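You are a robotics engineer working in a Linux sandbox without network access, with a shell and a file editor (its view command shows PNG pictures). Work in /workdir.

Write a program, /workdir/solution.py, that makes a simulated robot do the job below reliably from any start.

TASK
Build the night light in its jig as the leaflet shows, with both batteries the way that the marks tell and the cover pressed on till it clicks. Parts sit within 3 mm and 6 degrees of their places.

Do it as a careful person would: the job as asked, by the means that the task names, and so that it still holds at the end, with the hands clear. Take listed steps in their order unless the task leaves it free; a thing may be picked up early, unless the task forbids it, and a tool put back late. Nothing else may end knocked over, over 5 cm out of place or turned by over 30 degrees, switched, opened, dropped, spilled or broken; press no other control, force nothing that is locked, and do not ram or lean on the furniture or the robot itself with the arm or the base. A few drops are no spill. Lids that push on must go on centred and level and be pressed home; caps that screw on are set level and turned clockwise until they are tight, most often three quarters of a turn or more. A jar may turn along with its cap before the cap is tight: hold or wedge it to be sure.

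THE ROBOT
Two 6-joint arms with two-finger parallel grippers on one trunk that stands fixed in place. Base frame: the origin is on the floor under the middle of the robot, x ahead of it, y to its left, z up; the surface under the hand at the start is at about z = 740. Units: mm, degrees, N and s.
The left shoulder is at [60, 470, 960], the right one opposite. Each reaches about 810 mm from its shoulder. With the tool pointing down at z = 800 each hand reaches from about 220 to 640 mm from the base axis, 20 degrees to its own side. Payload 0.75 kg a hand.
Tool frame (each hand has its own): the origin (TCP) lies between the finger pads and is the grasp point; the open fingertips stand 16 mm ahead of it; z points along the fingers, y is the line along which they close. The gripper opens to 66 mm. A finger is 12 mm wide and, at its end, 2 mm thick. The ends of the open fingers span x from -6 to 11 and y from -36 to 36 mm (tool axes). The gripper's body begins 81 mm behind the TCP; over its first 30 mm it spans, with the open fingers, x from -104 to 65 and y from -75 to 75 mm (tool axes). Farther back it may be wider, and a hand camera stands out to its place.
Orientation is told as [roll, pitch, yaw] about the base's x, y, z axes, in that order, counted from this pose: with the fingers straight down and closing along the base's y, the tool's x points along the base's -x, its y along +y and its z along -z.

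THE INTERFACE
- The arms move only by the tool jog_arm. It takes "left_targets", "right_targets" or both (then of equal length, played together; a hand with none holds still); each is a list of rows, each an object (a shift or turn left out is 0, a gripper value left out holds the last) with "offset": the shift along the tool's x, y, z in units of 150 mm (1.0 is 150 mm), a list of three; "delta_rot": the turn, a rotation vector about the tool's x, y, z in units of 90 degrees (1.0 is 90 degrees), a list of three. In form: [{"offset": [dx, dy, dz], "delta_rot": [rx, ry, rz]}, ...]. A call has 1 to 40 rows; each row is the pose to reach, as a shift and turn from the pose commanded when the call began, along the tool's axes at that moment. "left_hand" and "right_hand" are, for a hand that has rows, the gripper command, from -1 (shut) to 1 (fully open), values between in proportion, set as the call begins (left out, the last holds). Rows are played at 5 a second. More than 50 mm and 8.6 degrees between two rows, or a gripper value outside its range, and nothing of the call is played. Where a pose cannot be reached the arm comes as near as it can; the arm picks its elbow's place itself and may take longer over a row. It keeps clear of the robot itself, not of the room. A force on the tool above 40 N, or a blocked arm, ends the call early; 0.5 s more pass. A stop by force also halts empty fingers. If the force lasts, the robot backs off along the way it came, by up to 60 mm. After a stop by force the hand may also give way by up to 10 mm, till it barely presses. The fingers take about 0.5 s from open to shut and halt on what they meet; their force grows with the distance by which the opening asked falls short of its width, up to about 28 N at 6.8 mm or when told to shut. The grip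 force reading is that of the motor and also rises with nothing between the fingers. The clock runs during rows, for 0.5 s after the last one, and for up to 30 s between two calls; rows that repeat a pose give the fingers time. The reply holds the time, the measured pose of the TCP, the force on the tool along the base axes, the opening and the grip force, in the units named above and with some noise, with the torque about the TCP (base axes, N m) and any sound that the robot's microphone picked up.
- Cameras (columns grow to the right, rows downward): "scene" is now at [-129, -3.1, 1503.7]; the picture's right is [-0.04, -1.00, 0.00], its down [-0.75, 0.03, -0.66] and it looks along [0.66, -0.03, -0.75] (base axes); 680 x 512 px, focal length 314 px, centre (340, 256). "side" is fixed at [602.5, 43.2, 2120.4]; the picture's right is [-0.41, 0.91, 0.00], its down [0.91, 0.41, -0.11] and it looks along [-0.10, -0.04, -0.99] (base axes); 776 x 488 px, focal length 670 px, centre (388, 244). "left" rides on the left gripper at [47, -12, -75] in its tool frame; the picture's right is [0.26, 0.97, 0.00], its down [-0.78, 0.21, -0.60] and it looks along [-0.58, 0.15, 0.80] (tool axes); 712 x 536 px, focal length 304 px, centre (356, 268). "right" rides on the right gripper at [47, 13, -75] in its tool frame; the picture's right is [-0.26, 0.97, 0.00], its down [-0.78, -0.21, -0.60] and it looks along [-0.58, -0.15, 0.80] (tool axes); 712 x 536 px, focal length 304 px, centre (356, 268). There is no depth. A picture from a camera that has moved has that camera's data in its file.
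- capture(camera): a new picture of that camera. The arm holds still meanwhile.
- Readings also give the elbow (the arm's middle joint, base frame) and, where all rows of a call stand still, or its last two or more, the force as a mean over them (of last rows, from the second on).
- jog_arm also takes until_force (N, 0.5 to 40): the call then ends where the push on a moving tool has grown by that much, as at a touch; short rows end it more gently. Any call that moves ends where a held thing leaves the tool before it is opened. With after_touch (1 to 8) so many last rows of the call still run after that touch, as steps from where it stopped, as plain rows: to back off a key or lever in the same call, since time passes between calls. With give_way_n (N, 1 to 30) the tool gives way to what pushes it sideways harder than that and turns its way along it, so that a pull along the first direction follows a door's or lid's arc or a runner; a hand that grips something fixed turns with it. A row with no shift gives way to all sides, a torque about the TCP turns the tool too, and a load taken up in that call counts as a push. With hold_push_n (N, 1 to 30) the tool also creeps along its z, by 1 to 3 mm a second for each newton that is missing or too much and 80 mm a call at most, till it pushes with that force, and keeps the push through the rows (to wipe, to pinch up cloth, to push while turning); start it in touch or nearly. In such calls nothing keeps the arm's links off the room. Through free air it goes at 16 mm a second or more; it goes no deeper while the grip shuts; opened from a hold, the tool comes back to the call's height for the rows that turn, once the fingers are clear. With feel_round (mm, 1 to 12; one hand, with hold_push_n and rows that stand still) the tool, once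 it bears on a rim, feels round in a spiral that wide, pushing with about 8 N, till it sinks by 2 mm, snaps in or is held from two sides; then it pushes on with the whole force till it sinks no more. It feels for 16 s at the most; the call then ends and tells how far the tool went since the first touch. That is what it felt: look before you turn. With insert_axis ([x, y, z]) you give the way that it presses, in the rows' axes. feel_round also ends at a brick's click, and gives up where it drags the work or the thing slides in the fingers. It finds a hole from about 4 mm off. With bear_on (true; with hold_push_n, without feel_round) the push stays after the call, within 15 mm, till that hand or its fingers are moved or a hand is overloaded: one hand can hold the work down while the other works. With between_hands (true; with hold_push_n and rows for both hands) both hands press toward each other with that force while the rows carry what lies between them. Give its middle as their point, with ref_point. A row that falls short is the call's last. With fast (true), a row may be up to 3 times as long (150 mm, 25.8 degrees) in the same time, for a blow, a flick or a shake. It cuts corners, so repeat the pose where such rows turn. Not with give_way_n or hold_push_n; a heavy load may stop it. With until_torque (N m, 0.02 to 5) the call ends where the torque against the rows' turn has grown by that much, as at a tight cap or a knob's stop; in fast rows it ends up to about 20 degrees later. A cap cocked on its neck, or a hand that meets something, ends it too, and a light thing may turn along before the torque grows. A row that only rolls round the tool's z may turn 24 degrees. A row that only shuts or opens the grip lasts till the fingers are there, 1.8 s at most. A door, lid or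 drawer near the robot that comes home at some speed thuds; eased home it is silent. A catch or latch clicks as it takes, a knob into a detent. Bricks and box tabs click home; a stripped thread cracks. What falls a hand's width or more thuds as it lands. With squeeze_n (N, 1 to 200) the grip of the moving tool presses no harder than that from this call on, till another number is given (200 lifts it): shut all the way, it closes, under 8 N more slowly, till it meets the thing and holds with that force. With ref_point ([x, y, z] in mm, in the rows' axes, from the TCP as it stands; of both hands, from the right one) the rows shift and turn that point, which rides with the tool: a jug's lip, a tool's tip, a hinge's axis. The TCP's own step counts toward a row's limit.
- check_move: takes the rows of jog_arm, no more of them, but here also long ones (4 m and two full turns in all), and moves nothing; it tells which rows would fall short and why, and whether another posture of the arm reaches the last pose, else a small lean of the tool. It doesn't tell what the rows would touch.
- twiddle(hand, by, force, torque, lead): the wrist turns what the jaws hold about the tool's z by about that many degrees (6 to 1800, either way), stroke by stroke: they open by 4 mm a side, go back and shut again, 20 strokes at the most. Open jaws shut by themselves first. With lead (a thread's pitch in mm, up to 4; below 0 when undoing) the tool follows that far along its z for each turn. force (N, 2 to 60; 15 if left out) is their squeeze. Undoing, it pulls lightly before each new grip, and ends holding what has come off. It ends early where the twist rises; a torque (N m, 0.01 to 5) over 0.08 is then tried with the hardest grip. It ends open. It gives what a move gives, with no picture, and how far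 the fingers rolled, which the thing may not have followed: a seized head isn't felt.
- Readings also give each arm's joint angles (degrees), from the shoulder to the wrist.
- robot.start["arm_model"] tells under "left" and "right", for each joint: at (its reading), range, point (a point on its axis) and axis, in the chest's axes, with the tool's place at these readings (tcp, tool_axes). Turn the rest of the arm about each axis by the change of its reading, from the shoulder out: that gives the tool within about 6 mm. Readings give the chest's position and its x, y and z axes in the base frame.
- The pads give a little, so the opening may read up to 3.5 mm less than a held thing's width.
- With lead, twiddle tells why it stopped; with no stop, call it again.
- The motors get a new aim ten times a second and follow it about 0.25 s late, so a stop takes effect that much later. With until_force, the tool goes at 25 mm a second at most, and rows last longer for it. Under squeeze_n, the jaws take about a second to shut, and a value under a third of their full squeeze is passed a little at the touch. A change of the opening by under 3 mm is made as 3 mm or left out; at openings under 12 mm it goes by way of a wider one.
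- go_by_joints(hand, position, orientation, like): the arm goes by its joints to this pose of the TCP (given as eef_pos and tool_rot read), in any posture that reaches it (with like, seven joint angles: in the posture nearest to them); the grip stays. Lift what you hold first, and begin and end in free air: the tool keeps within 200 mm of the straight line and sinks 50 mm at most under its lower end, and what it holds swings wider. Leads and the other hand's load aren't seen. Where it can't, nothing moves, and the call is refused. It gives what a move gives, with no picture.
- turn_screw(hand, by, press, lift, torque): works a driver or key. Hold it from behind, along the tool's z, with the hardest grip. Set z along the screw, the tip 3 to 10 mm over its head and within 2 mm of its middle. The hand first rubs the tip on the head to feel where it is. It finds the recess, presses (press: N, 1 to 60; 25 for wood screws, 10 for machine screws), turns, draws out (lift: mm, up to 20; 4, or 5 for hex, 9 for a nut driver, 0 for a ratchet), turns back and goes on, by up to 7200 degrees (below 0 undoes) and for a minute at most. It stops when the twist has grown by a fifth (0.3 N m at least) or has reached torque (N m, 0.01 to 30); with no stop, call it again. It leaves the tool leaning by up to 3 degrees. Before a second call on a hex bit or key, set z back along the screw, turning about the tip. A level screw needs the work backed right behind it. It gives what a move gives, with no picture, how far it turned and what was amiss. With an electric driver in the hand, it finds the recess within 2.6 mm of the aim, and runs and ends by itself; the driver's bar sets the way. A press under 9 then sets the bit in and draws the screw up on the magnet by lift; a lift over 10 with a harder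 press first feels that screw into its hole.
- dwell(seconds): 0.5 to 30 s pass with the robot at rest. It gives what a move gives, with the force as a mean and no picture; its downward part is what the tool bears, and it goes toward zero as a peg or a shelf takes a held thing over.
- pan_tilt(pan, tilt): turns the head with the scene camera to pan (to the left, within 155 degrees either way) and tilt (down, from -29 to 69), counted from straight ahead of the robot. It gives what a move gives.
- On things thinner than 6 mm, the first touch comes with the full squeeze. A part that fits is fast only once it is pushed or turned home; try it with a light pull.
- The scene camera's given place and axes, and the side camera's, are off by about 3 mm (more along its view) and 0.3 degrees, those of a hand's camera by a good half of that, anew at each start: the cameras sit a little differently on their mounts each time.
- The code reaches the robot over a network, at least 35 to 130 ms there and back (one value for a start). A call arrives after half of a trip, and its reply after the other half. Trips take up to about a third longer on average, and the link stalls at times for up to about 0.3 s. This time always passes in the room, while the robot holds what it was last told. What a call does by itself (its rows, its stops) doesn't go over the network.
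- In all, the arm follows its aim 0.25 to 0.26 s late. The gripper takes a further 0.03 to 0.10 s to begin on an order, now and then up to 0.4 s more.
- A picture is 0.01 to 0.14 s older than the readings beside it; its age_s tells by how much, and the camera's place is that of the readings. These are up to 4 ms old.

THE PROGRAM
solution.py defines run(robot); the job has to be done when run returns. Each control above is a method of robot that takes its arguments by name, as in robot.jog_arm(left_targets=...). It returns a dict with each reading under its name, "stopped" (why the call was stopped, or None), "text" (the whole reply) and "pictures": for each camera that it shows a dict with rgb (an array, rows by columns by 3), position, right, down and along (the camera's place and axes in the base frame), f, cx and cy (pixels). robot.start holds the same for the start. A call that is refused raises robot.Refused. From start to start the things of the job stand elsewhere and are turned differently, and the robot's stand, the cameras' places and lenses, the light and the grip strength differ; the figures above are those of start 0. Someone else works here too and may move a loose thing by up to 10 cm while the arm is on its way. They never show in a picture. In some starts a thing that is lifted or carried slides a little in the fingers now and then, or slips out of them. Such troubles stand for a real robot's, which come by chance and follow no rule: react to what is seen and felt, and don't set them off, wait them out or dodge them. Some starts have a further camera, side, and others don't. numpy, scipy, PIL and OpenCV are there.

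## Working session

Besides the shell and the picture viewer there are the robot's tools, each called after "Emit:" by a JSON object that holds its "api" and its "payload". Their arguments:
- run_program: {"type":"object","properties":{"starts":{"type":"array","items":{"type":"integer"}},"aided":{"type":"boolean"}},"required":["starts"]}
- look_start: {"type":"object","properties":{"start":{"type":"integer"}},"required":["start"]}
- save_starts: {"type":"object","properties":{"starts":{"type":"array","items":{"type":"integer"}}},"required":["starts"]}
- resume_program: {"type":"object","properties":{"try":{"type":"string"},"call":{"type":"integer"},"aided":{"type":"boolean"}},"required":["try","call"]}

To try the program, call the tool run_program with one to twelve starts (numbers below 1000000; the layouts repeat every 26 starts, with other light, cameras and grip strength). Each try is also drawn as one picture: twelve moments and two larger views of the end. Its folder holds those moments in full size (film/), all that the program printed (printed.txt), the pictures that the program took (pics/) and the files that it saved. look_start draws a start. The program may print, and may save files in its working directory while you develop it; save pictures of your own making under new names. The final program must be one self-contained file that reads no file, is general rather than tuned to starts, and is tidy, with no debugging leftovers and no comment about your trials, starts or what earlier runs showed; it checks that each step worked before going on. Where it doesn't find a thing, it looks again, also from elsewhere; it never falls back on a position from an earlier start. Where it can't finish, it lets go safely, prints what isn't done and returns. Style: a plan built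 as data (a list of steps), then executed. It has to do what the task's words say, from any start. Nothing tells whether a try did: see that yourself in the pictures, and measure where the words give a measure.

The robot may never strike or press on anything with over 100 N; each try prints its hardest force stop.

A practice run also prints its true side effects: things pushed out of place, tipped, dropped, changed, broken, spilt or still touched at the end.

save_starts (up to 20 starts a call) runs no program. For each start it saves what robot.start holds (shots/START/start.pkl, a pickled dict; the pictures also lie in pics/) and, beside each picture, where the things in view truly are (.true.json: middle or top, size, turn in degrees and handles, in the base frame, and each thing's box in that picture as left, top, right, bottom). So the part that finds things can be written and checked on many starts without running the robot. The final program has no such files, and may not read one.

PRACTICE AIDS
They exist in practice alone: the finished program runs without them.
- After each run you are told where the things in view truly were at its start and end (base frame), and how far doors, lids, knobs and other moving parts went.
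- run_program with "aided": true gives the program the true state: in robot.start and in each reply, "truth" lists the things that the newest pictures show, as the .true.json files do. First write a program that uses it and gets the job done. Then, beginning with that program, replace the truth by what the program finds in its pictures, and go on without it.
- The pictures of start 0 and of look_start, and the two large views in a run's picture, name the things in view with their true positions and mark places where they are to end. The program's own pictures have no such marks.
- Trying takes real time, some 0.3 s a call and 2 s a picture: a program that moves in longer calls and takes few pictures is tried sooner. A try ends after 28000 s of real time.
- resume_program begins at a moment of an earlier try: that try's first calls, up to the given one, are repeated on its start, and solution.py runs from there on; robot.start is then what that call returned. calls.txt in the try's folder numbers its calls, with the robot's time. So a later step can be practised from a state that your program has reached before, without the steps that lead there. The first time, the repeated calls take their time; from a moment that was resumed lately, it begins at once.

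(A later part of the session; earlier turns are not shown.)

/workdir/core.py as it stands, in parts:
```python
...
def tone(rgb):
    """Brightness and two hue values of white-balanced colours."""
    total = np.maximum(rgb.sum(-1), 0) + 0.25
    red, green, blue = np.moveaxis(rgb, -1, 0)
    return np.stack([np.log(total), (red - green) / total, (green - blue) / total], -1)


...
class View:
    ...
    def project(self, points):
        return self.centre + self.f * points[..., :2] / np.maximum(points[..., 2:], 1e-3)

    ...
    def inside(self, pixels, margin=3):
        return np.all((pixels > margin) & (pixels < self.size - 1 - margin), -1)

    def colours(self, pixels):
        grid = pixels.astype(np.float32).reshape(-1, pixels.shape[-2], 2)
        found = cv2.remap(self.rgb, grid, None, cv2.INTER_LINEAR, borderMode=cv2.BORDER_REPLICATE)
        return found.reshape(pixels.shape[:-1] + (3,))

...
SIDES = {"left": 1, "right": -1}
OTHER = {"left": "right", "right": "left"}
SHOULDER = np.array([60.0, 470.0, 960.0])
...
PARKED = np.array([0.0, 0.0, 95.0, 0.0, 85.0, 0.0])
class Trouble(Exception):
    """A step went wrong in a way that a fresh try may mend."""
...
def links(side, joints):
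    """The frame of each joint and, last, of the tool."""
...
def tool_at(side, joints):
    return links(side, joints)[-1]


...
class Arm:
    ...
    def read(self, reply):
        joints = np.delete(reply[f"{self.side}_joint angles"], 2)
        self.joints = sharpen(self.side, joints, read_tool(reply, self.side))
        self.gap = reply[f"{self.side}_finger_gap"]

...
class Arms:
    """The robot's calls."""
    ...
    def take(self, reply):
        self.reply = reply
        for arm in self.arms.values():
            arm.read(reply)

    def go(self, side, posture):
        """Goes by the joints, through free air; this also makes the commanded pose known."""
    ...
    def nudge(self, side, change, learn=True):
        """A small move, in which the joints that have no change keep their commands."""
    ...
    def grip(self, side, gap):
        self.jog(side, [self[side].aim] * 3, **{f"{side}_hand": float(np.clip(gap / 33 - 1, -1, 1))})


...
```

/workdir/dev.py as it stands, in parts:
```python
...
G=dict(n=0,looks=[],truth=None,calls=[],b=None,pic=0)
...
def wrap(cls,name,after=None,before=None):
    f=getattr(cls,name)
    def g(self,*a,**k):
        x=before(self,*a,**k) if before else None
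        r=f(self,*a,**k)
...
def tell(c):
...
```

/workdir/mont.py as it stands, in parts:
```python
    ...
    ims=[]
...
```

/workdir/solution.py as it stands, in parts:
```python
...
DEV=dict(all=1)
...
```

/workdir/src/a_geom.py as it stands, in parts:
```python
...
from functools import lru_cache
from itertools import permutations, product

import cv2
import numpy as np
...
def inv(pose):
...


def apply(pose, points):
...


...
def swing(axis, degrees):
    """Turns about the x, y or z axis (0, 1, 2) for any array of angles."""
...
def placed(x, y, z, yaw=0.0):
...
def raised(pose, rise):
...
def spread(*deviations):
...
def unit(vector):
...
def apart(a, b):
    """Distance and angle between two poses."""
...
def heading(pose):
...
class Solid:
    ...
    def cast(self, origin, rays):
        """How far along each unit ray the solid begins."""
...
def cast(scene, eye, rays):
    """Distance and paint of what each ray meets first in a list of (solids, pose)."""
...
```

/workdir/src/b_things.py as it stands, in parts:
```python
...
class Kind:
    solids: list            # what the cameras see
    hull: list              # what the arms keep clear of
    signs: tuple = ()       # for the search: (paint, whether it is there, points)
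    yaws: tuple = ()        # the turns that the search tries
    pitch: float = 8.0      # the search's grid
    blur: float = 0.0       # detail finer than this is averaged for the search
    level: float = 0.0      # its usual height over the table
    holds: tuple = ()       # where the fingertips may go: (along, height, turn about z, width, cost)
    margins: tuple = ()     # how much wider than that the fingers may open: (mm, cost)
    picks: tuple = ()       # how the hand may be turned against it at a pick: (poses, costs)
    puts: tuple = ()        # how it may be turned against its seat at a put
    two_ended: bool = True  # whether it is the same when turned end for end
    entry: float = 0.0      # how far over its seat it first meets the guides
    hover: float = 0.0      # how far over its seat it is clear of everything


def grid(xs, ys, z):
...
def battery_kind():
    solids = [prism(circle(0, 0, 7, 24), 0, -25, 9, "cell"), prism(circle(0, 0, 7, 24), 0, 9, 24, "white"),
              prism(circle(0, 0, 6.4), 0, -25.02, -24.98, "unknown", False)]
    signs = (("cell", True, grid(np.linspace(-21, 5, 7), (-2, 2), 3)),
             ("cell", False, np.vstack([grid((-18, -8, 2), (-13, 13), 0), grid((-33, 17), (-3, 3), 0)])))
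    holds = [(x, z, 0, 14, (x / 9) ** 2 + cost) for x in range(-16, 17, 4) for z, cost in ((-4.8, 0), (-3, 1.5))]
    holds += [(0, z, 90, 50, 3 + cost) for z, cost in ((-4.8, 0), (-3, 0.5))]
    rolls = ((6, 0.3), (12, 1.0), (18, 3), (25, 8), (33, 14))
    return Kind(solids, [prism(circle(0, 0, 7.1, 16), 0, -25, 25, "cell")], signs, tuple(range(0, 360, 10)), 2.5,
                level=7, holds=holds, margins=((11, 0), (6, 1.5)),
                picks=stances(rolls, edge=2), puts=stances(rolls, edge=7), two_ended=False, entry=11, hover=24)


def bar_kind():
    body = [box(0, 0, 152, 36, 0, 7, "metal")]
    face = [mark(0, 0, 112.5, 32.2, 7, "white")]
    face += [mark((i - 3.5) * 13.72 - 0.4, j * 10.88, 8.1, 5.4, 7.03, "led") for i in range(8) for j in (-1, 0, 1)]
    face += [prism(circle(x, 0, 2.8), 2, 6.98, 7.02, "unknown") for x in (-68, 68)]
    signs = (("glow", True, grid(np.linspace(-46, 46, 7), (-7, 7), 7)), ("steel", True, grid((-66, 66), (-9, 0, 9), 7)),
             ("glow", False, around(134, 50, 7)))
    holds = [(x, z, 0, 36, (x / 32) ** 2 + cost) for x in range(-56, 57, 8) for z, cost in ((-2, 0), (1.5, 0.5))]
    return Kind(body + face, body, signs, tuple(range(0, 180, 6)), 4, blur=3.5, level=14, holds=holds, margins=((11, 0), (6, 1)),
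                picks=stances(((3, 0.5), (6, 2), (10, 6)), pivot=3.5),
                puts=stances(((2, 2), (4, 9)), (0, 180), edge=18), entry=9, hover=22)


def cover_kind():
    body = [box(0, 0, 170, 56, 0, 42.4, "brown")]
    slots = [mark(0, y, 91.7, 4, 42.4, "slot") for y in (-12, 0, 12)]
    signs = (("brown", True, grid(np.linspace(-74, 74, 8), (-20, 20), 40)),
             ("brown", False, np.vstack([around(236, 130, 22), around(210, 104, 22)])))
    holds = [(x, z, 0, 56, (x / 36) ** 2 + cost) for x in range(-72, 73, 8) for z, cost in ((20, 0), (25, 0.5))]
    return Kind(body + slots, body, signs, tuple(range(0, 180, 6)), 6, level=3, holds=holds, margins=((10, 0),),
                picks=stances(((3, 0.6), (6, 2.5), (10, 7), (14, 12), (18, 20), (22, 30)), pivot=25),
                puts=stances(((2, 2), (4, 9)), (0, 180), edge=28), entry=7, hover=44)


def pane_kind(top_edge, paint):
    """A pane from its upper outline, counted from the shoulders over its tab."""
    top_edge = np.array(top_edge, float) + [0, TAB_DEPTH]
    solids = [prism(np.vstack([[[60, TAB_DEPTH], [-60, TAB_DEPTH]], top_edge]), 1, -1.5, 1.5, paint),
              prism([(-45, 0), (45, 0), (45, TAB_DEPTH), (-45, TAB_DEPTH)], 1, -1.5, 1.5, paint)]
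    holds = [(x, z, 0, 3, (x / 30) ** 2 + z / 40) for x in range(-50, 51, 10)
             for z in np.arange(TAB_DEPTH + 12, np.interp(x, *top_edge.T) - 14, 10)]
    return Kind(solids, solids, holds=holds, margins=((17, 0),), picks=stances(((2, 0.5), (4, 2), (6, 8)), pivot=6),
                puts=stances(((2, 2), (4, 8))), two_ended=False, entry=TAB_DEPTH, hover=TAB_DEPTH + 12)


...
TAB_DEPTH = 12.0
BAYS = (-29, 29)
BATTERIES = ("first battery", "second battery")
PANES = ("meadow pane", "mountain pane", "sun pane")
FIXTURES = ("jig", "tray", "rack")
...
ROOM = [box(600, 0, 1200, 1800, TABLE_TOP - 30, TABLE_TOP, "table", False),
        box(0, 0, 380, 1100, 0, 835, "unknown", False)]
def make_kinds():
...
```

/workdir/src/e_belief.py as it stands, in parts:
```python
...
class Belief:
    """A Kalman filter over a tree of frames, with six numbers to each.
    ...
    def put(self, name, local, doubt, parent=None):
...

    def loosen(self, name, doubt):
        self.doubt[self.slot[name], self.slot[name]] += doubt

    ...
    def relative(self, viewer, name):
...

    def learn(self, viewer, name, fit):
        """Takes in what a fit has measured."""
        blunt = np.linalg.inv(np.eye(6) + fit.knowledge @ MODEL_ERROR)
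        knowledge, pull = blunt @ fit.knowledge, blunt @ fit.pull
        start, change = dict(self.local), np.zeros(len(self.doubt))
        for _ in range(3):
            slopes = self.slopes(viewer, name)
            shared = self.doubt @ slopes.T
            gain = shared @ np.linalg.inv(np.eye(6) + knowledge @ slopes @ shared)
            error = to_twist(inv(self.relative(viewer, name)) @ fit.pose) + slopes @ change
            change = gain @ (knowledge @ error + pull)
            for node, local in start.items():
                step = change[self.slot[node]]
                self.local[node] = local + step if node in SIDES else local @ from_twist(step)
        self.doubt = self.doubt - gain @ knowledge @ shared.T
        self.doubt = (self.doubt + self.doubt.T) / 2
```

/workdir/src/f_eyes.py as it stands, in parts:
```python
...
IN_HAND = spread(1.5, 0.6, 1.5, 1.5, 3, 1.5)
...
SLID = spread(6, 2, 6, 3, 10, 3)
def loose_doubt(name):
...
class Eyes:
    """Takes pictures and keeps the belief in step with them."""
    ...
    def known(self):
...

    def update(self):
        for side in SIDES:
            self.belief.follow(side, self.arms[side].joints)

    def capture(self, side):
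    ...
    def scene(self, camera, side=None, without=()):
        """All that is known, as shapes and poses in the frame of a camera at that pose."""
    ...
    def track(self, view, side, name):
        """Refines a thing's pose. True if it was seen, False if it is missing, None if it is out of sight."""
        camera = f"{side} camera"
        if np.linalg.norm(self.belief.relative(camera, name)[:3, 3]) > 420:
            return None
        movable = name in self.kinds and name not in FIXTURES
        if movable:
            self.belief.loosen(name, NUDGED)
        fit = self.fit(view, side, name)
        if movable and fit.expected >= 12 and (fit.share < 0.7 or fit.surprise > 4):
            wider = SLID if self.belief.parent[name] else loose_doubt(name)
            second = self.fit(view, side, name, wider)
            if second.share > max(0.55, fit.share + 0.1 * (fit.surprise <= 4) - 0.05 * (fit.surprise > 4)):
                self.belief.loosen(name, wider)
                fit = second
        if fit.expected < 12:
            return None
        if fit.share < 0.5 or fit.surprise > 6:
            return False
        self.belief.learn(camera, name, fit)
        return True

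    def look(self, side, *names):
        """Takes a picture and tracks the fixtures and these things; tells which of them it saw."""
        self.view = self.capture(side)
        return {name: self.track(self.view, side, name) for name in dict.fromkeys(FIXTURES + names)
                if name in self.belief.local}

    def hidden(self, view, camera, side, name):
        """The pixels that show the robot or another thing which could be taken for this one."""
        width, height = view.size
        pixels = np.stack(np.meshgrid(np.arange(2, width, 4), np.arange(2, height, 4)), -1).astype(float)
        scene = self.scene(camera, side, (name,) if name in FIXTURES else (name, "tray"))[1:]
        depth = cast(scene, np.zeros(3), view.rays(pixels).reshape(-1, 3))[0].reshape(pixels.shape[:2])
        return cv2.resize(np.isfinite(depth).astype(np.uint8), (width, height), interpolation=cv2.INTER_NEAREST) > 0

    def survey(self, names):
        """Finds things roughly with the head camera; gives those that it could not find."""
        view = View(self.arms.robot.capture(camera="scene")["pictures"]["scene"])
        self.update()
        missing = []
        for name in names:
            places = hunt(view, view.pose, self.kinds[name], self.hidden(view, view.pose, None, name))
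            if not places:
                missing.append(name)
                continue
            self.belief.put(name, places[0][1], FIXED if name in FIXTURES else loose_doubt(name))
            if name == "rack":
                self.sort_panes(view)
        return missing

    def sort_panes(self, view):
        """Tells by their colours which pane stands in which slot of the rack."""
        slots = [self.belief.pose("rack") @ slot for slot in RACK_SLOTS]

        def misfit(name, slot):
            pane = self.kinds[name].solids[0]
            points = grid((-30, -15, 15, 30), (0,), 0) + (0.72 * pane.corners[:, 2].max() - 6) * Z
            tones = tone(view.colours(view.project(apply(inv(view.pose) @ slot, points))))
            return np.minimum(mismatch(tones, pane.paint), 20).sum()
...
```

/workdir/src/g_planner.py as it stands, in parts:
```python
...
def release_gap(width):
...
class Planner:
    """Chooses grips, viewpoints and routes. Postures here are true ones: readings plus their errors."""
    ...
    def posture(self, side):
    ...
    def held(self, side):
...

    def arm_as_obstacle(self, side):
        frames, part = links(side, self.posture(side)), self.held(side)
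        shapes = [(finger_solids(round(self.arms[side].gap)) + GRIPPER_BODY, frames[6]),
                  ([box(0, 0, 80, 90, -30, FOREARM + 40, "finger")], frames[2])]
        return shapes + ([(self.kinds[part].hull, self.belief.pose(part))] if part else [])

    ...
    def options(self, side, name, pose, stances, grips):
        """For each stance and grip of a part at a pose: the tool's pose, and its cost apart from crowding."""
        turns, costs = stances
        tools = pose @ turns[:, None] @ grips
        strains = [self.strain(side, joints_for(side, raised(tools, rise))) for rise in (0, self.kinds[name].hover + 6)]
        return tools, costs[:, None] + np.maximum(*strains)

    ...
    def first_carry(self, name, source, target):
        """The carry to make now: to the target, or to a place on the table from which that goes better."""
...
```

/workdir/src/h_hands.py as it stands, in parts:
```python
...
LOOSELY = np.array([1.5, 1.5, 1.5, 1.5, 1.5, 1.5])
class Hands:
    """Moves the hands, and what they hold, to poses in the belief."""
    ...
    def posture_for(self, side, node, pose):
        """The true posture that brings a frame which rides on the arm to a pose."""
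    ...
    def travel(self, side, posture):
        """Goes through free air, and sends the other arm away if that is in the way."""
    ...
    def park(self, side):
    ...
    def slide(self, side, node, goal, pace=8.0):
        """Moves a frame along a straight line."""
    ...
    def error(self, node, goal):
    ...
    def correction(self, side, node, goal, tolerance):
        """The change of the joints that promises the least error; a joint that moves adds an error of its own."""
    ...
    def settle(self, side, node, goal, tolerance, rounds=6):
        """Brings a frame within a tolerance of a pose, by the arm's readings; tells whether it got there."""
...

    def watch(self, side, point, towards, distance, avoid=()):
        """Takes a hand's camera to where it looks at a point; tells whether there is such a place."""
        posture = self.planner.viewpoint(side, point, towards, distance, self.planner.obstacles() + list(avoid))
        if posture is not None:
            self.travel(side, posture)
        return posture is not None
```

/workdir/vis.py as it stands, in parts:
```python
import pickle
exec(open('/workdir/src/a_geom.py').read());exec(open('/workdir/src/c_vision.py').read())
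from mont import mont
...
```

```bash
cd /workdir && python - <<'E'
p='src/b_things.py';s=open(p).read()
s=s.replace('''    hover: float = 0.0      # how far over its seat it is clear of everything
''','''    headroom: float = 0.0   # the rise that frees it from its seat, and the open fingers from it
    tolerance: tuple = ()   # how well it has to be lined up with its seat
''')
s=s.replace("entry=11, hover=24)","entry=11, headroom=30,\n                tolerance=(0.4, 0.8, 1, 10, 2, 1.5))").replace("entry=9, hover=22)","entry=9, headroom=28,\n                tolerance=(0.35, 0.35, 1, 2, 0.8, 0.3))").replace("entry=7, hover=44)","entry=7, headroom=48,\n                tolerance=(0.35, 0.35, 1, 1.5, 0.8, 0.3))").replace("hover=TAB_DEPTH + 12)","headroom=50,\n                tolerance=(0.4, 0.25, 1, 1.5, 0.8, 0.3))")
s=s.replace('''    holds = [(x, z, 0, 3, (x / 30) ** 2 + z / 40) for x in range(-50, 51, 10)
             for z in np.arange(TAB_DEPTH + 12, np.interp(x, *top_edge.T) - 14, 10)]''','''    holds = [(x, np.interp(x, *top_edge.T) - depth, 0, 3, (x / 30) ** 2 + (40 - depth) / 25)
             for x in range(-50, 51, 10) for depth in (16, 24, 32, 40) if np.interp(x, *top_edge.T) - depth > 22]''')
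open(p,'w').write(s)
p='src/g_planner.py';s=open(p).read()
s=s.replace("self.kinds[name].hover + 6","self.kinds[name].headroom")
s=s.replace('''    def arm_as_obstacle(self, side):
        frames, part = links(side, self.posture(side)), self.held(side)''','''    def arm_as_obstacle(self, side, posture=None):
        frames, part = links(side, self.posture(side) if posture is None else posture), self.held(side)''')
s=s.replace("[(self.kinds[part].hull, self.belief.pose(part))] if part","[(self.kinds[part].hull, frames[6] @ self.belief.local[part])] if part")
open(p,'w').write(s)

p='src/e_belief.py';s=open(p).read()
s=s.replace('''    def loosen(self''','''    def hang(self, name, parent, doubt):
        """Lets a thing ride on another frame from now on, where it is."""
        slopes, local = self.slopes(parent, name), self.relative(parent, name)
        shared, slot = slopes @ self.doubt, self.slot[name]
        own = shared @ slopes.T
        self.doubt[slot], self.doubt[:, slot] = shared, shared.T
        self.doubt[slot, slot] = own + doubt
        self.local[name], self.parent[name] = local, parent

    def loosen(self''')
s=s.replace('''    def learn(self, viewer''','''    def tell(self, viewer, name, pose, deviations):
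        """Takes in a pose that is known without a picture."""
        self.learn(viewer, name, SimpleNamespace(pose=pose, knowledge=np.linalg.inv(spread(*deviations)), pull=np.zeros(6)))

    def learn(self, viewer''')
open(p,'w').write(s)
p='src/a_geom.py';s=open(p).read()
s=s.replace("from itertools import permutations, product\n","from itertools import permutations, product\nfrom types import SimpleNamespace\n")
open(p,'w').write(s)

p='src/f_eyes.py';s=open(p).read()
s=s.replace('''        self.belief.learn(camera, name, fit)
        return True

    def look''','''        self.belief.learn(camera, name, fit)
        if movable and self.belief.parent[name] is None:
            self.ground(name)
        return True

    def ground(self, name):
        """Takes in that a loose thing lies flat, where all the ground round it is of one height."""
        pose, corners = self.belief.pose(name), self.kinds[name].hull[0].corners
        (length, width, _), bottom = corners.max(0) + 5, corners[:, 2].min()
        eye = pose[:3, 3] + 3000 * Z
        rays = unit(apply(pose, grid(np.linspace(-length, length, 15), np.linspace(-width, width, 5), bottom)) - eye)
        others = [(self.kinds[other].hull, self.belief.pose(other)) for other in self.known()
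                  if other != name and not self.in_hand(other)]
        heights = eye[2] + cast(others + [(ROOM, np.eye(4))], eye, rays)[0] * rays[:, 2]
        flat = placed(*pose[:2, 3], heights.mean() - bottom, heading(pose))
        if np.ptp(heights) < 1.5 and max(apart(pose, flat)) < 9:
            self.belief.tell(None, name, flat, (99, 99, 0.4, 0.4, 0.4, 99))

    def sample(self, view, side, name, points):
        """Tones at points of a thing; not a number where they are out of the picture or hidden by something else."""
        camera = self.belief.pose(f"{side} camera")
        seen = apply(inv(camera) @ self.belief.pose(name), points)
        depth = cast(self.scene(camera, side, (name,)), np.zeros(3), unit(seen))[0]
        visible = view.inside(view.project(seen)) & (depth > np.linalg.norm(seen, axis=1) - 12)
        return np.where(visible[:, None], tone(view.colours(view.project(seen))), np.nan)

    def whiter_end(self, view, side, name):
        """Above zero if a battery's white cap is at the end where the belief has it, below if at the other."""
        eye = self.belief.relative(name, f"{side} camera")[:3, 3]
        across = unit(np.cross(X, eye))
        merits = []
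        for places in ((12, 15, 18, 21), (-28, -31, -34, -37)):
            axis = grid(places, (0,), 0)
            cap, flanks = (self.sample(view, side, name, np.vstack([axis + offset * across for offset in offsets]))
                           for offsets in ((-4, -2, 0, 2, 4), (-10, 10)))
            cap, flanks = cap[~np.isnan(cap[:, 0])], flanks[~np.isnan(flanks[:, 0])]
            if len(cap) < 6 or len(flanks) < 2:
                return 0.0
            light, *hues = np.median(cap, 0)
            merits.append(light - flanks[:, 0].mean() - 5 * max(np.linalg.norm(hues) - 0.02, 0))
        return merits[0] - merits[1]

    def turn_over(self, name):
        """Swaps the ends of a battery in the belief; its green part stays where it is."""
        self.belief.put(name, self.belief.local[name] @ placed(-16, 0, 0, 180), spread(2, 2, 2, 0.1, 3, 3),
                        self.belief.parent[name])

    def redness(self, view, side, x):
        """How red the chassis is where a mark at x would be."""
        spots = np.vstack([grid(x + np.arange(-4, 4.1), y + np.arange(-4, 4.1), 18) for y in (-MARK_SIDE, MARK_SIDE)])
        reds = np.sort(np.nan_to_num(self.sample(view, side, "jig", spots)[:, 1]))
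        return reds[-12:].mean()

    def look''')
s=s.replace('''    def update(self):''','''    def in_hand(self, name):
        return self.belief.parent[name] in ("left hand", "right hand")

    def update(self):''')
s=s.replace("wider = SLID if self.belief.parent[name] else loose_doubt(name)","wider = loose_doubt(name) if self.belief.parent[name] is None else SLID")
open(p,'w').write(s)
p='src/b_things.py';s=open(p).read()
s=s.replace("BAYS = (-29, 29)\n","BAYS = (-29, 29)\nMARK_REACH, MARK_SIDE = 17.8, 14.7\n")
open(p,'w').write(s)

p='src/h_hands.py';s=open(p).read()
s=s.replace('''    def watch(self''','''    def lower(self, side, node, goal, tolerance, patience=3, step=2.5):
        """Lowers a frame onto a pose in small steps, ever more firmly where it is held up; gives the height left."""
        arm, stalls = self.arms[side], 0
        bias = arm.bias
        while stalls < patience and self.height(node, goal) > 0.2:
            before = self.height(node, goal)
            self.arms.nudge(side, self.correction(side, node, raised(goal, max(before - step, -1.5)), tolerance))
            self.eyes.update()
            stalls = stalls + 1 if before - self.height(node, goal) < 0.5 else 0
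        arm.bias = bias
        return self.height(node, goal)

    def height(self, node, goal):
        return self.belief.pose(node)[2, 3] - goal[2, 3]

    def watch(self''')
open(p,'w').write(s)
E
cat > src/i_builder.py <<'E'


# ---------------------------------------------------------------- the job

GRASP_TOLERANCE = np.array([1.0, 0.8, 0.8, 2, 2, 1.5])


class Builder:
    def __init__(self, robot):
        self.arms = Arms(robot)
        self.kinds, self.belief = make_kinds(), Belief(self.arms)
        self.eyes = Eyes(self.arms, self.belief, self.kinds)
        self.planner = Planner(self.eyes)
        self.hands = Hands(self.planner)
        self.plus_ends, self.seats = {}, {}

    def clear_view(self):
        for side in sorted(SIDES, key=lambda side: -SIDES[side] * tool_at(side, self.arms[side].joints)[1, 3]):
            self.arms.go(side, PARKED)
        self.arms.take(self.arms.robot.pan_tilt(pan=0, tilt=49))

    def survey(self):
        missing = self.eyes.survey(FIXTURES + ("leaflet", "cover", "light bar") + BATTERIES)
        if missing:
            raise Trouble(f"not found: {missing}")
        poses = sorted((self.belief.pose(name) for name in BATTERIES), key=lambda pose: -pose[1, 3])
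        for name, pose in zip(BATTERIES, poses):
            self.belief.put(name, pose, loose_doubt(name))

    def calibrate(self, side):
        for gap in (44, 66):
            self.arms.grip(side, gap)
            self.eyes.track(self.eyes.capture(side), side, f"{side} hand")
        for towards, distance in (((0.5, -0.6 * SIDES[side], -1), 260), ((0.7, -0.2 * SIDES[side], -0.9), 200)):
            self.hands.watch(side, apply(self.belief.pose("jig"), 18 * Z), np.array(towards), distance)
            self.eyes.look(side)
        for bay in BAYS:
            reds = [self.eyes.redness(self.eyes.view, side, bay + end * MARK_REACH) for end in (-1, 1)]
            print("   reds", reds)
            if abs(reds[1] - reds[0]) > 0.05:
                self.plus_ends[bay] = np.sign(reds[1] - reds[0])
        self.hands.park(side)

    def locate(self, name):
        point = self.belief.pose(name)[:3, 3]
        side = "left" if point[1] > 0 else "right"
        self.hands.watch(side, point, unit((point - SHOULDER * [1, SIDES[side], 1]) * [1, 1, 0]) * 0.3 - Z, 180)
        if not self.eyes.look(side, name)[name]:
            raise Trouble(f"the {name} is not where it was")
        if name in BATTERIES:
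            whiter = self.eyes.whiter_end(self.eyes.view, side, name)
            print("   whiter", whiter)
            if whiter < 0:
                self.eyes.turn_over(name)
                self.eyes.track(self.eyes.view, side, name)

    def pick(self, name, carry):
        side, hand, kind = carry.side, f"{carry.side} hand", self.kinds[name]

        def grasp(rise=0.0):
            return raised(self.belief.pose(name) @ carry.pick @ carry.grip, rise)

        self.arms.grip(side, carry.opening)
        self.hands.travel(side, self.hands.posture_for(side, hand, grasp(kind.headroom)))
        for rise in (kind.headroom - 6, kind.headroom - 12):
            if not self.eyes.look(side, name)[name]:
                raise Trouble(f"the {name} is not where it was")
            self.hands.settle(side, hand, grasp(rise), GRASP_TOLERANCE * [1, 1, 3, 1, 1, 1], 3)
        self.hands.slide(side, hand, grasp(3))
        self.eyes.look(side, name)
        self.hands.settle(side, hand, grasp(), GRASP_TOLERANCE, 3)
        self.arms.grip(side, 0)
        self.eyes.update()
        print("   gap", self.arms[side].gap)
        if not carry.width - 5 < self.arms[side].gap < carry.width + 4:
            raise Trouble(f"the fingers missed the {name}")
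        self.belief.hang(name, hand, IN_HAND)
        self.hands.rise(side, kind.headroom)
        if not self.eyes.look(side, name)[name]:
            raise Trouble(f"the {name} is not in the hand")

    def release(self, side, name, width, parent):
        self.arms.grip(side, release_gap(width))
        self.eyes.update()
        self.belief.hang(name, parent, IN_HAND)
        self.hands.rise(side, self.kinds[name].headroom)

    def lay_down(self, name, carry):
        side, kind = carry.side, self.kinds[name]
        goal = carry.rest @ self.planner.stance(side, name, carry.width, carry.rest)
        self.hands.travel(side, self.hands.posture_for(side, name, raised(goal, kind.headroom)))
        self.hands.slide(side, name, raised(goal, 5))
        self.hands.lower(side, name, raised(goal, -1), LOOSELY, 2)
        self.release(side, name, carry.width, None)

    def insert(self, name, carry, base, seat):
        side, other, kind = carry.side, OTHER[carry.side], self.kinds[name]
        stance = self.planner.stance(side, name, carry.width, self.belief.pose(base) @ seat)
        tolerance = np.array(kind.tolerance)

        def goal(rise=0.0):
            return raised(self.belief.pose(base) @ seat @ stance, rise)

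        def look():
            for viewer in (side, other):
                self.eyes.look(viewer, base, name)
            print("   error", self.hands.error(name, goal()))

        self.hands.travel(side, self.hands.posture_for(side, name, goal(kind.headroom)))
        avoid = [shape for rise in (0, kind.headroom)
                 for shape in self.planner.arm_as_obstacle(side, self.hands.posture_for(side, name, goal(rise)))]
        self.arms.grip(other, 66)
        self.hands.watch(other, goal(kind.entry)[:3, 3], np.array([0.35, SIDES[side], -0.75]), 200, avoid)
        look()
        self.hands.slide(side, name, goal(kind.entry + 9))
        for rise in (6, 4, 2.5):
            self.hands.settle(side, name, goal(kind.entry + rise), tolerance, 4)
            look()
        left = self.hands.lower(side, name, goal(), tolerance)
        print("   lowered to", left)
        look()
        self.release(side, name, carry.width, base)
        look()

    def seat(self, name, base, seat):
        if name in BATTERIES:
            seat = seat @ swing(2, 0 if self.plus_ends[seat[0, 3]] > 0 else 180)
        while True:
            self.locate(name)
            carry = self.planner.first_carry(name, self.belief.pose(name), self.belief.pose(base) @ seat)
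            self.pick(name, carry)
            if carry.rest is None:
                return self.insert(name, carry, base, seat)
            self.lay_down(name, carry)


PLAN = [("clear_view",), ("survey",), ("calibrate", "left"), ("calibrate", "right")]
PLAN += [("seat", name, "jig", placed(bay, 0, 25)) for name, bay in zip(BATTERIES, BAYS)]
PLAN += [("seat", "light bar", "jig", placed(0, 0, 33)), ("seat", "cover", "jig", placed(0, 0, 12))]
PLAN += [("seat", name, "cover", placed(0, y, 42.4 - TAB_DEPTH)) for name, y in zip(PANES, (-12, 0, 12))]


def run(robot):
    builder = Builder(robot)
    for action, *details in PLAN:
        getattr(builder, action)(*details)
E
cat > dev_extra.py <<'E'
if DEV.get('until'): del PLAN[DEV['until']:]
for _n in ('seat','pick','insert','lay_down','release','press','locate'):
    if hasattr(Builder,_n): wrap(Builder,_n,None,lambda s,*a,_n=_n,**k:print('==' if _n in('seat','press') else ' -',_n,a[0] if a else '','#%d'%G['n']))
E
python build.py dev until=6 nudge=1 && python -c "import solution"
```

```text
(no output)
```

Emit:
{"api": "run_program", "payload": {"starts": [0,10], "aided": true}}

```text
start 0: the program ran to its end; ended at 190 s after 136 calls; force stops 0; side effects: none; picture: runs/010_start0/film.png
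truly, at the start (base frame, mm): light bar middle [550.0, 260.0, 759.0], turned -90.0 degrees; meadow pane middle [485.0, -250.0, 776.0], turned -90.0 degrees; mountain pane middle [550.0, -250.0, 795.0], turned -90.0 degrees; sun pane middle [615.0, -250.0, 814.0], turned -90.0 degrees; battery middle [443.0, 81.0, 747.0], turned 162.0 degrees; battery middle [453.0, 10.0, 747.0], turned -8.0 degrees; wooden cover middle [620.0, 260.0, 769.0], turned -89.0 degrees
truly, at the end (base frame, mm): light bar middle [550.0, 260.0, 759.0], turned -90.0 degrees; meadow pane middle [485.0, -250.0, 776.0], turned -90.0 degrees; mountain pane middle [550.0, -250.0, 795.0], turned -90.0 degrees; sun pane middle [615.0, -250.0, 814.0], turned -90.0 degrees; battery middle [541.0, 28.0, 771.0], turned -91.0 degrees; battery middle [541.0, -30.0, 771.0], turned -90.0 degrees; wooden cover middle [620.0, 260.0, 769.0], turned -89.0 degrees; night light chassis middle [540.0, -1.0, 764.0], turned -90.0 degrees; leaflet middle [876.0, -5.0, 873.0], turned -82.0 degrees
    second battery True share 0.77 of 67 surprise 0.3 moved [ 0.  -0.   0.   0.2 -0.  -0. ] vs truth [ 2.1 -3.6  1. ] -0.7
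 look 36 (#119) right
    second battery True share 0.94 of 41 surprise 0.3 moved [ 0.   0.  -0.1  0.1 -0.   0. ] vs truth [ 1.1 -3.6  1. ] -0.7
   error [ -0.6   -2.63 -13.64  -0.6    1.69   0.01]
   settle second battery True in 0 err [-0.2   0.27 -0.46 -0.6   1.69  0.01]
 look 37 (#120) left
    second battery True share 0.79 of 67 surprise 0.2 moved [-0.  -0.   0.   0.1 -0.  -0. ] vs truth [ 1.2 -3.6  1. ] -0.7
 look 38 (#121) right
    second battery True share 0.94 of 41 surprise 0.3 moved [ 0.   0.  -0.1  0.1 -0.   0. ] vs truth [ 1.2 -3.6  1. ] -0.7
   error [ -0.63  -2.75 -13.64  -0.77   1.7   -0.  ]
      nudge [-0.03  0.35 -0.25  0.    0.    0.  ] -> [-0.08  0.1  -0.1   0.27 -0.08 -0.17]
      nudge [ 0.    0.24  0.    0.24  0.   -0.33] -> [ 0.02  0.2  -0.09  0.6  -0.18 -0.8 ]
      nudge [-0.08  0.19  0.    0.    0.27  0.19] -> [-0.02  0.27 -0.01 -0.    0.   -0.01]
      nudge [0.  0.2 0.  0.  0.  0. ] -> [-0.01  0.35 -0.23 -0.17  0.04  0.22]
      nudge [ 0.    0.33 -0.22  0.    0.    0.  ] -> [-0.01  0.54 -0.82 -0.2   0.22  0.29]
      nudge [-0.05  0.18  0.    0.    0.33  0.29] -> [-0.21  0.12 -0.05 -0.01  0.55  0.5 ]
      nudge [ 0.    0.68 -0.92  0.    0.71  0.39] -> [-0.    0.2  -0.24  0.48  0.09  0.08]
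      nudge [ 0.    0.37 -0.32  0.    0.28 -0.31] -> [-0.11  0.43 -0.8  -0.06  0.67 -0.36]
      nudge [ 0.    0.3  -0.2   0.    0.32  0.54] -> [-0.02  0.08 -0.08 -0.    0.12  0.18]
   lowered to 3.356072655425578
 look 39 (#131) left
    second battery True share 0.80 of 61 surprise 1.1 moved [-2.3  0.7  5.3 -0.   5.  -0. ] vs truth [ 1.3 -0.8  5.8] 0.1
 look 40 (#132) right
    second battery True share 0.89 of 35 surprise 1.1 moved [ 4.5 -0.7 -3.3  0.2 -5.2  0.3] vs truth [ 1.3 -5.1  2.2] -0.6
   error [-1.91 -1.75 -4.76  0.43  2.41 -0.19]
 - release left #132
 look 41 (#135) left
    second battery True share 0.96 of 68 surprise 0.7 moved [-1.7  0.2 -0.3 -0.1  1.6  0.3] vs truth [ 1.4 -2.9  1.4] -0.3
 look 42 (#136) right
    second battery True share 0.91 of 47 surprise 0.6 moved [ 0.3 -0.1 -0.7  0.5 -0.4  0.2] vs truth [ 1.4 -3.2  0.6] -0.2
   error [ 0.06 -1.68 -3.29 -0.12  1.35 -0.39]
left offsets [-0.14 -0.09  0.15  1.21 -1.33  0.95] mount [ 0.53 -0.19 -1.63  0.01 -0.01 -0.06]
right offsets [ 0.57  0.08  0.04 -2.5  -0.09  0.64] mount [ 0.14  1.65 -0.92  0.04 -0.13  0.2 ]
calls 136 pictures 43 real 345 cpu 14

start 10: the program ran to its end; ended at 190 s after 141 calls; force stops 0; side effects: none; picture: runs/010_start10/film.png
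truly, at the start (base frame, mm): light bar middle [550.0, 260.0, 759.0], turned -90.0 degrees; meadow pane middle [485.0, -250.0, 776.0], turned -90.0 degrees; mountain pane middle [550.0, -250.0, 795.0], turned -90.0 degrees; sun pane middle [615.0, -250.0, 814.0], turned -90.0 degrees; battery middle [442.0, 35.0, 747.0], turned 23.0 degrees; battery middle [420.0, 221.0, 752.0], turned -5.0 degrees; wooden cover middle [618.0, 288.0, 769.0], turned 96.0 degrees; night light chassis middle [540.0, 0.0, 764.0], turned -90.0 degrees
truly, at the end (base frame, mm): light bar middle [550.0, 260.0, 759.0], turned -90.0 degrees; meadow pane middle [485.0, -250.0, 776.0], turned -90.0 degrees; mountain pane middle [550.0, -250.0, 795.0], turned -90.0 degrees; sun pane middle [615.0, -250.0, 814.0], turned -90.0 degrees; battery middle [540.0, -29.0, 766.0], turned -90.0 degrees; battery middle [540.0, 29.0, 765.0], turned -89.0 degrees; wooden cover middle [618.0, 288.0, 769.0], turned 96.0 degrees; night light chassis middle [540.0, 0.0, 764.0], turned -90.0 degrees; leaflet middle [796.0, 56.0, 873.0], turned -92.0 degrees
      nudge [ 0.    0.    0.   -0.37  0.    0.14] -> [ 0.01  0.01  0.01 -0.01 -0.01  0.  ]
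   settle second battery False in 4 err [-0.78  0.05 -0.07 -0.02 -1.21 -0.06]
 look 37 (#122) left
    second battery True share 0.82 of 64 surprise 0.3 moved [-0.  0.  0. -0.  0.  0.] vs truth [ 3.9 -4.1  0.5] -0.2
 look 38 (#123) right
    second battery True share 0.87 of 41 surprise 0.1 moved [ 0. -0.  0.  0. -0. -0.] vs truth [ 3.9 -4.1  0.5] -0.2
   error [  0.21  -3.26 -13.56   0.04  -1.19  -0.13]
      nudge [ 0.    0.29 -0.15  0.    0.   -0.17] -> [ 0.07  0.33 -0.13 -0.62 -0.02 -0.  ]
      nudge [ 0.04  0.47 -0.46  0.    0.    0.43] -> [ 0.09  0.41 -0.41  0.3   0.17  0.5 ]
      nudge [ 0.    0.2   0.   -0.32 -0.43 -0.21] -> [ 0.01 -0.02  0.1  -0.2  -0.7  -0.51]
      nudge [0.   0.22 0.   0.   0.   0.  ] -> [ 0.02  0.02  0.01 -0.2   0.01  0.01]
      nudge [0.02 0.21 0.   0.   0.   0.21] -> [ 0.01  0.12  0.04 -0.31  0.01  0.29]
      nudge [ 0.06  0.36 -0.28  0.    0.    0.23] -> [ 0.06  0.07  0.15  0.51 -0.11  0.01]
      nudge [ 0.    0.24  0.    0.   -0.37 -0.52] -> [ 0.03  0.2  -0.17 -0.18 -0.29 -0.38]
      nudge [0.  0.2 0.  0.  0.  0. ] -> [ 0.02  0.   -0.01 -0.05 -0.03 -0.02]
      nudge [0.   0.21 0.   0.   0.   0.21] -> [-0.    0.03 -0.07 -0.02  0.04 -0.02]
      nudge [0.   0.21 0.   0.   0.   0.26] -> [-0.09  0.34 -0.42  0.21  0.24  0.01]
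      nudge [0.   0.23 0.   0.   0.   0.15] -> [-0.02  0.04 -0.04  0.03  0.1   0.21]
      nudge [0.   0.22 0.   0.   0.   0.  ] -> [-0.    0.26 -0.18 -0.02  0.03  0.1 ]
   lowered to -0.27015965227042216
 look 39 (#136) left
    second battery True share 0.82 of 60 surprise 0.6 moved [ 0.  -0.1  0.   0.  -0.2  0. ] vs truth [ 3.4 -3.7  0.3] -0.1
 look 40 (#137) right
    second battery True share 0.85 of 30 surprise 0.7 moved [-0.1 -0.   0.2  0.  -0.  -0. ] vs truth [ 3.4 -3.6  1.4] -0.1
   error [ 0.38 -0.75  0.32 -0.   -1.6  -0.15]
 - release left #137
 look 41 (#140) left
    second battery True share 0.93 of 73 surprise 1.5 moved [ 0.2  0.3  1.6 -0.  -2.6  0.4] vs truth [ 4.  -5.2 -0.3] -0.2
 look 42 (#141) right
    second battery True share 0.74 of 43 surprise 1.4 moved [-0.4  0.2  1.1  0.   0.1 -0. ] vs truth [ 4.  -4.8  0.8] -0.1
   error [ 0.22 -0.18  0.87 -0.13  0.74 -0.57]
left offsets [-0.2   0.06 -0.21  1.93 -2.09 -0.56] mount [ 0.86  1.23 -0.6  -0.11  0.   -0.07]
right offsets [-0.37  0.05  0.09 -0.79  0.07 -4.35] mount [-0.89  1.18  0.05 -0.01 -0.12  0.12]
calls 141 pictures 43 real 362 cpu 14
```

```bash
cd /workdir && grep -v -E 'nudge|True share' runs/010_start0/printed.txt | sed -n '10,200p' | grep -v '^ look' | cut -c1-170 | head -50; python ov.py 010_start0 37 38 41 42 scale=3 at=second size=800x520 lines=0
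```

```text
   travel #9 left [469.  61. 907.] q [ 48.  30.  82. -15.  38. -32.] short [-0.17  0.34 -0.39 -0.09 -0.39  0.49]
   travel #11 left [461. -11. 844.] q [ 62.  51.  63. -55.  54. -49.] short [-0.06  0.09 -0.18 -0.29 -0.2   0.15]
   reds [np.float32(0.01063338), np.float32(0.33634555)]
   reds [np.float32(0.012644534), np.float32(0.32789293)]
   travel #18 right [472. -73. 904.] q [ 47.  29.  85. -15.  37. -33.] short [-0.21  0.1  -0.44  0.24 -0.05 -0.03]
   travel #20 right [463.   1. 844.] q [ 61.  49.  67. -56.  52. -47.] short [-0.14 -0.21  0.35 -0.52 -0.48  0.19]
   reds [np.float32(0.011873569), np.float32(0.31513324)]
   reds [np.float32(0.008805849), np.float32(0.3223835)]
== seat first battery #22
 - locate first battery #22
   travel #23 left [442. 115. 836.] q [38. 35. 82. 16. 53. 40.] short [-0.12 -0.05 -0.29  0.08 -0.08  0.09]
   whiter 0.28311366
   plan first battery left w14/25 cost 5.5 along -3 z -2 lean 12 cam up roll 6/12  (0 s)
 - pick first battery #24
   travel #26 left [453.  77. 786.] q [41. 63. 38. 10. 88. 21.] short [-0.1   0.19 -1.12  0.27  0.55  0.02]
   settle left hand True in 2 err [-0.03  0.04 -1.32  0.33 -0.5  -0.12]
   settle left hand False in 3 err [ 0.92  0.25 -2.76  0.3  -0.18 -0.1 ]
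   settle left hand False in 3 err [-0.09 -0.41 -1.2   0.1  -0.65  0.04]
   gap 12.7
 - insert first battery #41
   travel #42 left [537.  34. 812.] q [ 44.  58.  46.  -5.  56. 133.] short [-0.02  0.92 -1.35  0.08  0.55 -0.24]
   travel #44 right [552. -66. 850.] q [ 27.  53.  59.  53.  56. -69.] short [-0.25 -0.22  0.51  0.29  0.04 -0.14]
   error [  2.14  -4.46 -28.71   0.07  -3.65  -0.41]
   settle first battery False in 4 err [ 2.23  3.13  1.62 -0.21  1.13 -0.12]
   error [  2.05  -0.05 -15.18   0.4    0.92  -0.51]
   settle first battery False in 4 err [-0.6  -0.84 -0.66 -1.12  1.94  0.36]
   error [ -1.46  -4.   -15.52  -0.8    1.88   0.33]
   settle first battery False in 4 err [ 0.72  1.    0.58 -0.56  1.91  0.03]
   error [ -0.53  -2.21 -12.92  -0.45   2.43   0.96]
   lowered to 3.055465516418053
   error [-0.83 -1.92 -2.76 -3.17  5.19  0.38]
 - release left #75
   error [-0.53 -1.65 -3.11 -2.42  4.02  0.09]
== seat second battery #79
 - locate second battery #79
   travel #80 left [424.  43. 838.] q [ 46.  41.  71.  13.  57. 110.] short [ 0.08 -0.01 -0.39 -0.02  0.45  0.08]
   whiter -0.29861128
   plan second battery left w14/25 cost 3.7 along 3 z 0 lean 42 cam up roll 0/12  (0 s)
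 - pick second battery #81
   travel #84 left [443.   7. 785.] q [ 60.  49.  77. -56.  39. -89.] short [-0.08 -0.12  0.01 -0.53  0.13  0.2 ]
   settle left hand True in 2 err [ 0.76 -0.39 -0.2   0.39 -1.07  0.03]
   settle left hand False in 3 err [ 1.54 -0.3   0.38  0.27 -1.25 -0.13]
   settle left hand False in 3 err [ 1.58 -0.34 -0.8  -0.58  0.55  0.09]
   gap 12.4
 - insert second battery #99
   travel #102 left [542. -23. 815.] q [39. 61. 49. 41. 41. 99.] short [ 0.01  0.69 -0.02  0.06  0.21 -0.34]
   travel #104 right [ 545. -105.  870.] q [ 28.  48.  57.  32.  63. -34.] short [-0.21 -0.03 -0.03  0.21 -0.28 -0.32]
   error [  0.31  -9.41 -36.35  -0.36  -0.45  -0.21]
   settle second battery False in 4 err [ 1.15  0.78  2.45 -0.13  0.83 -0.17]
   error [  0.89  -3.06 -14.32  -0.45   1.14  -0.28]
```

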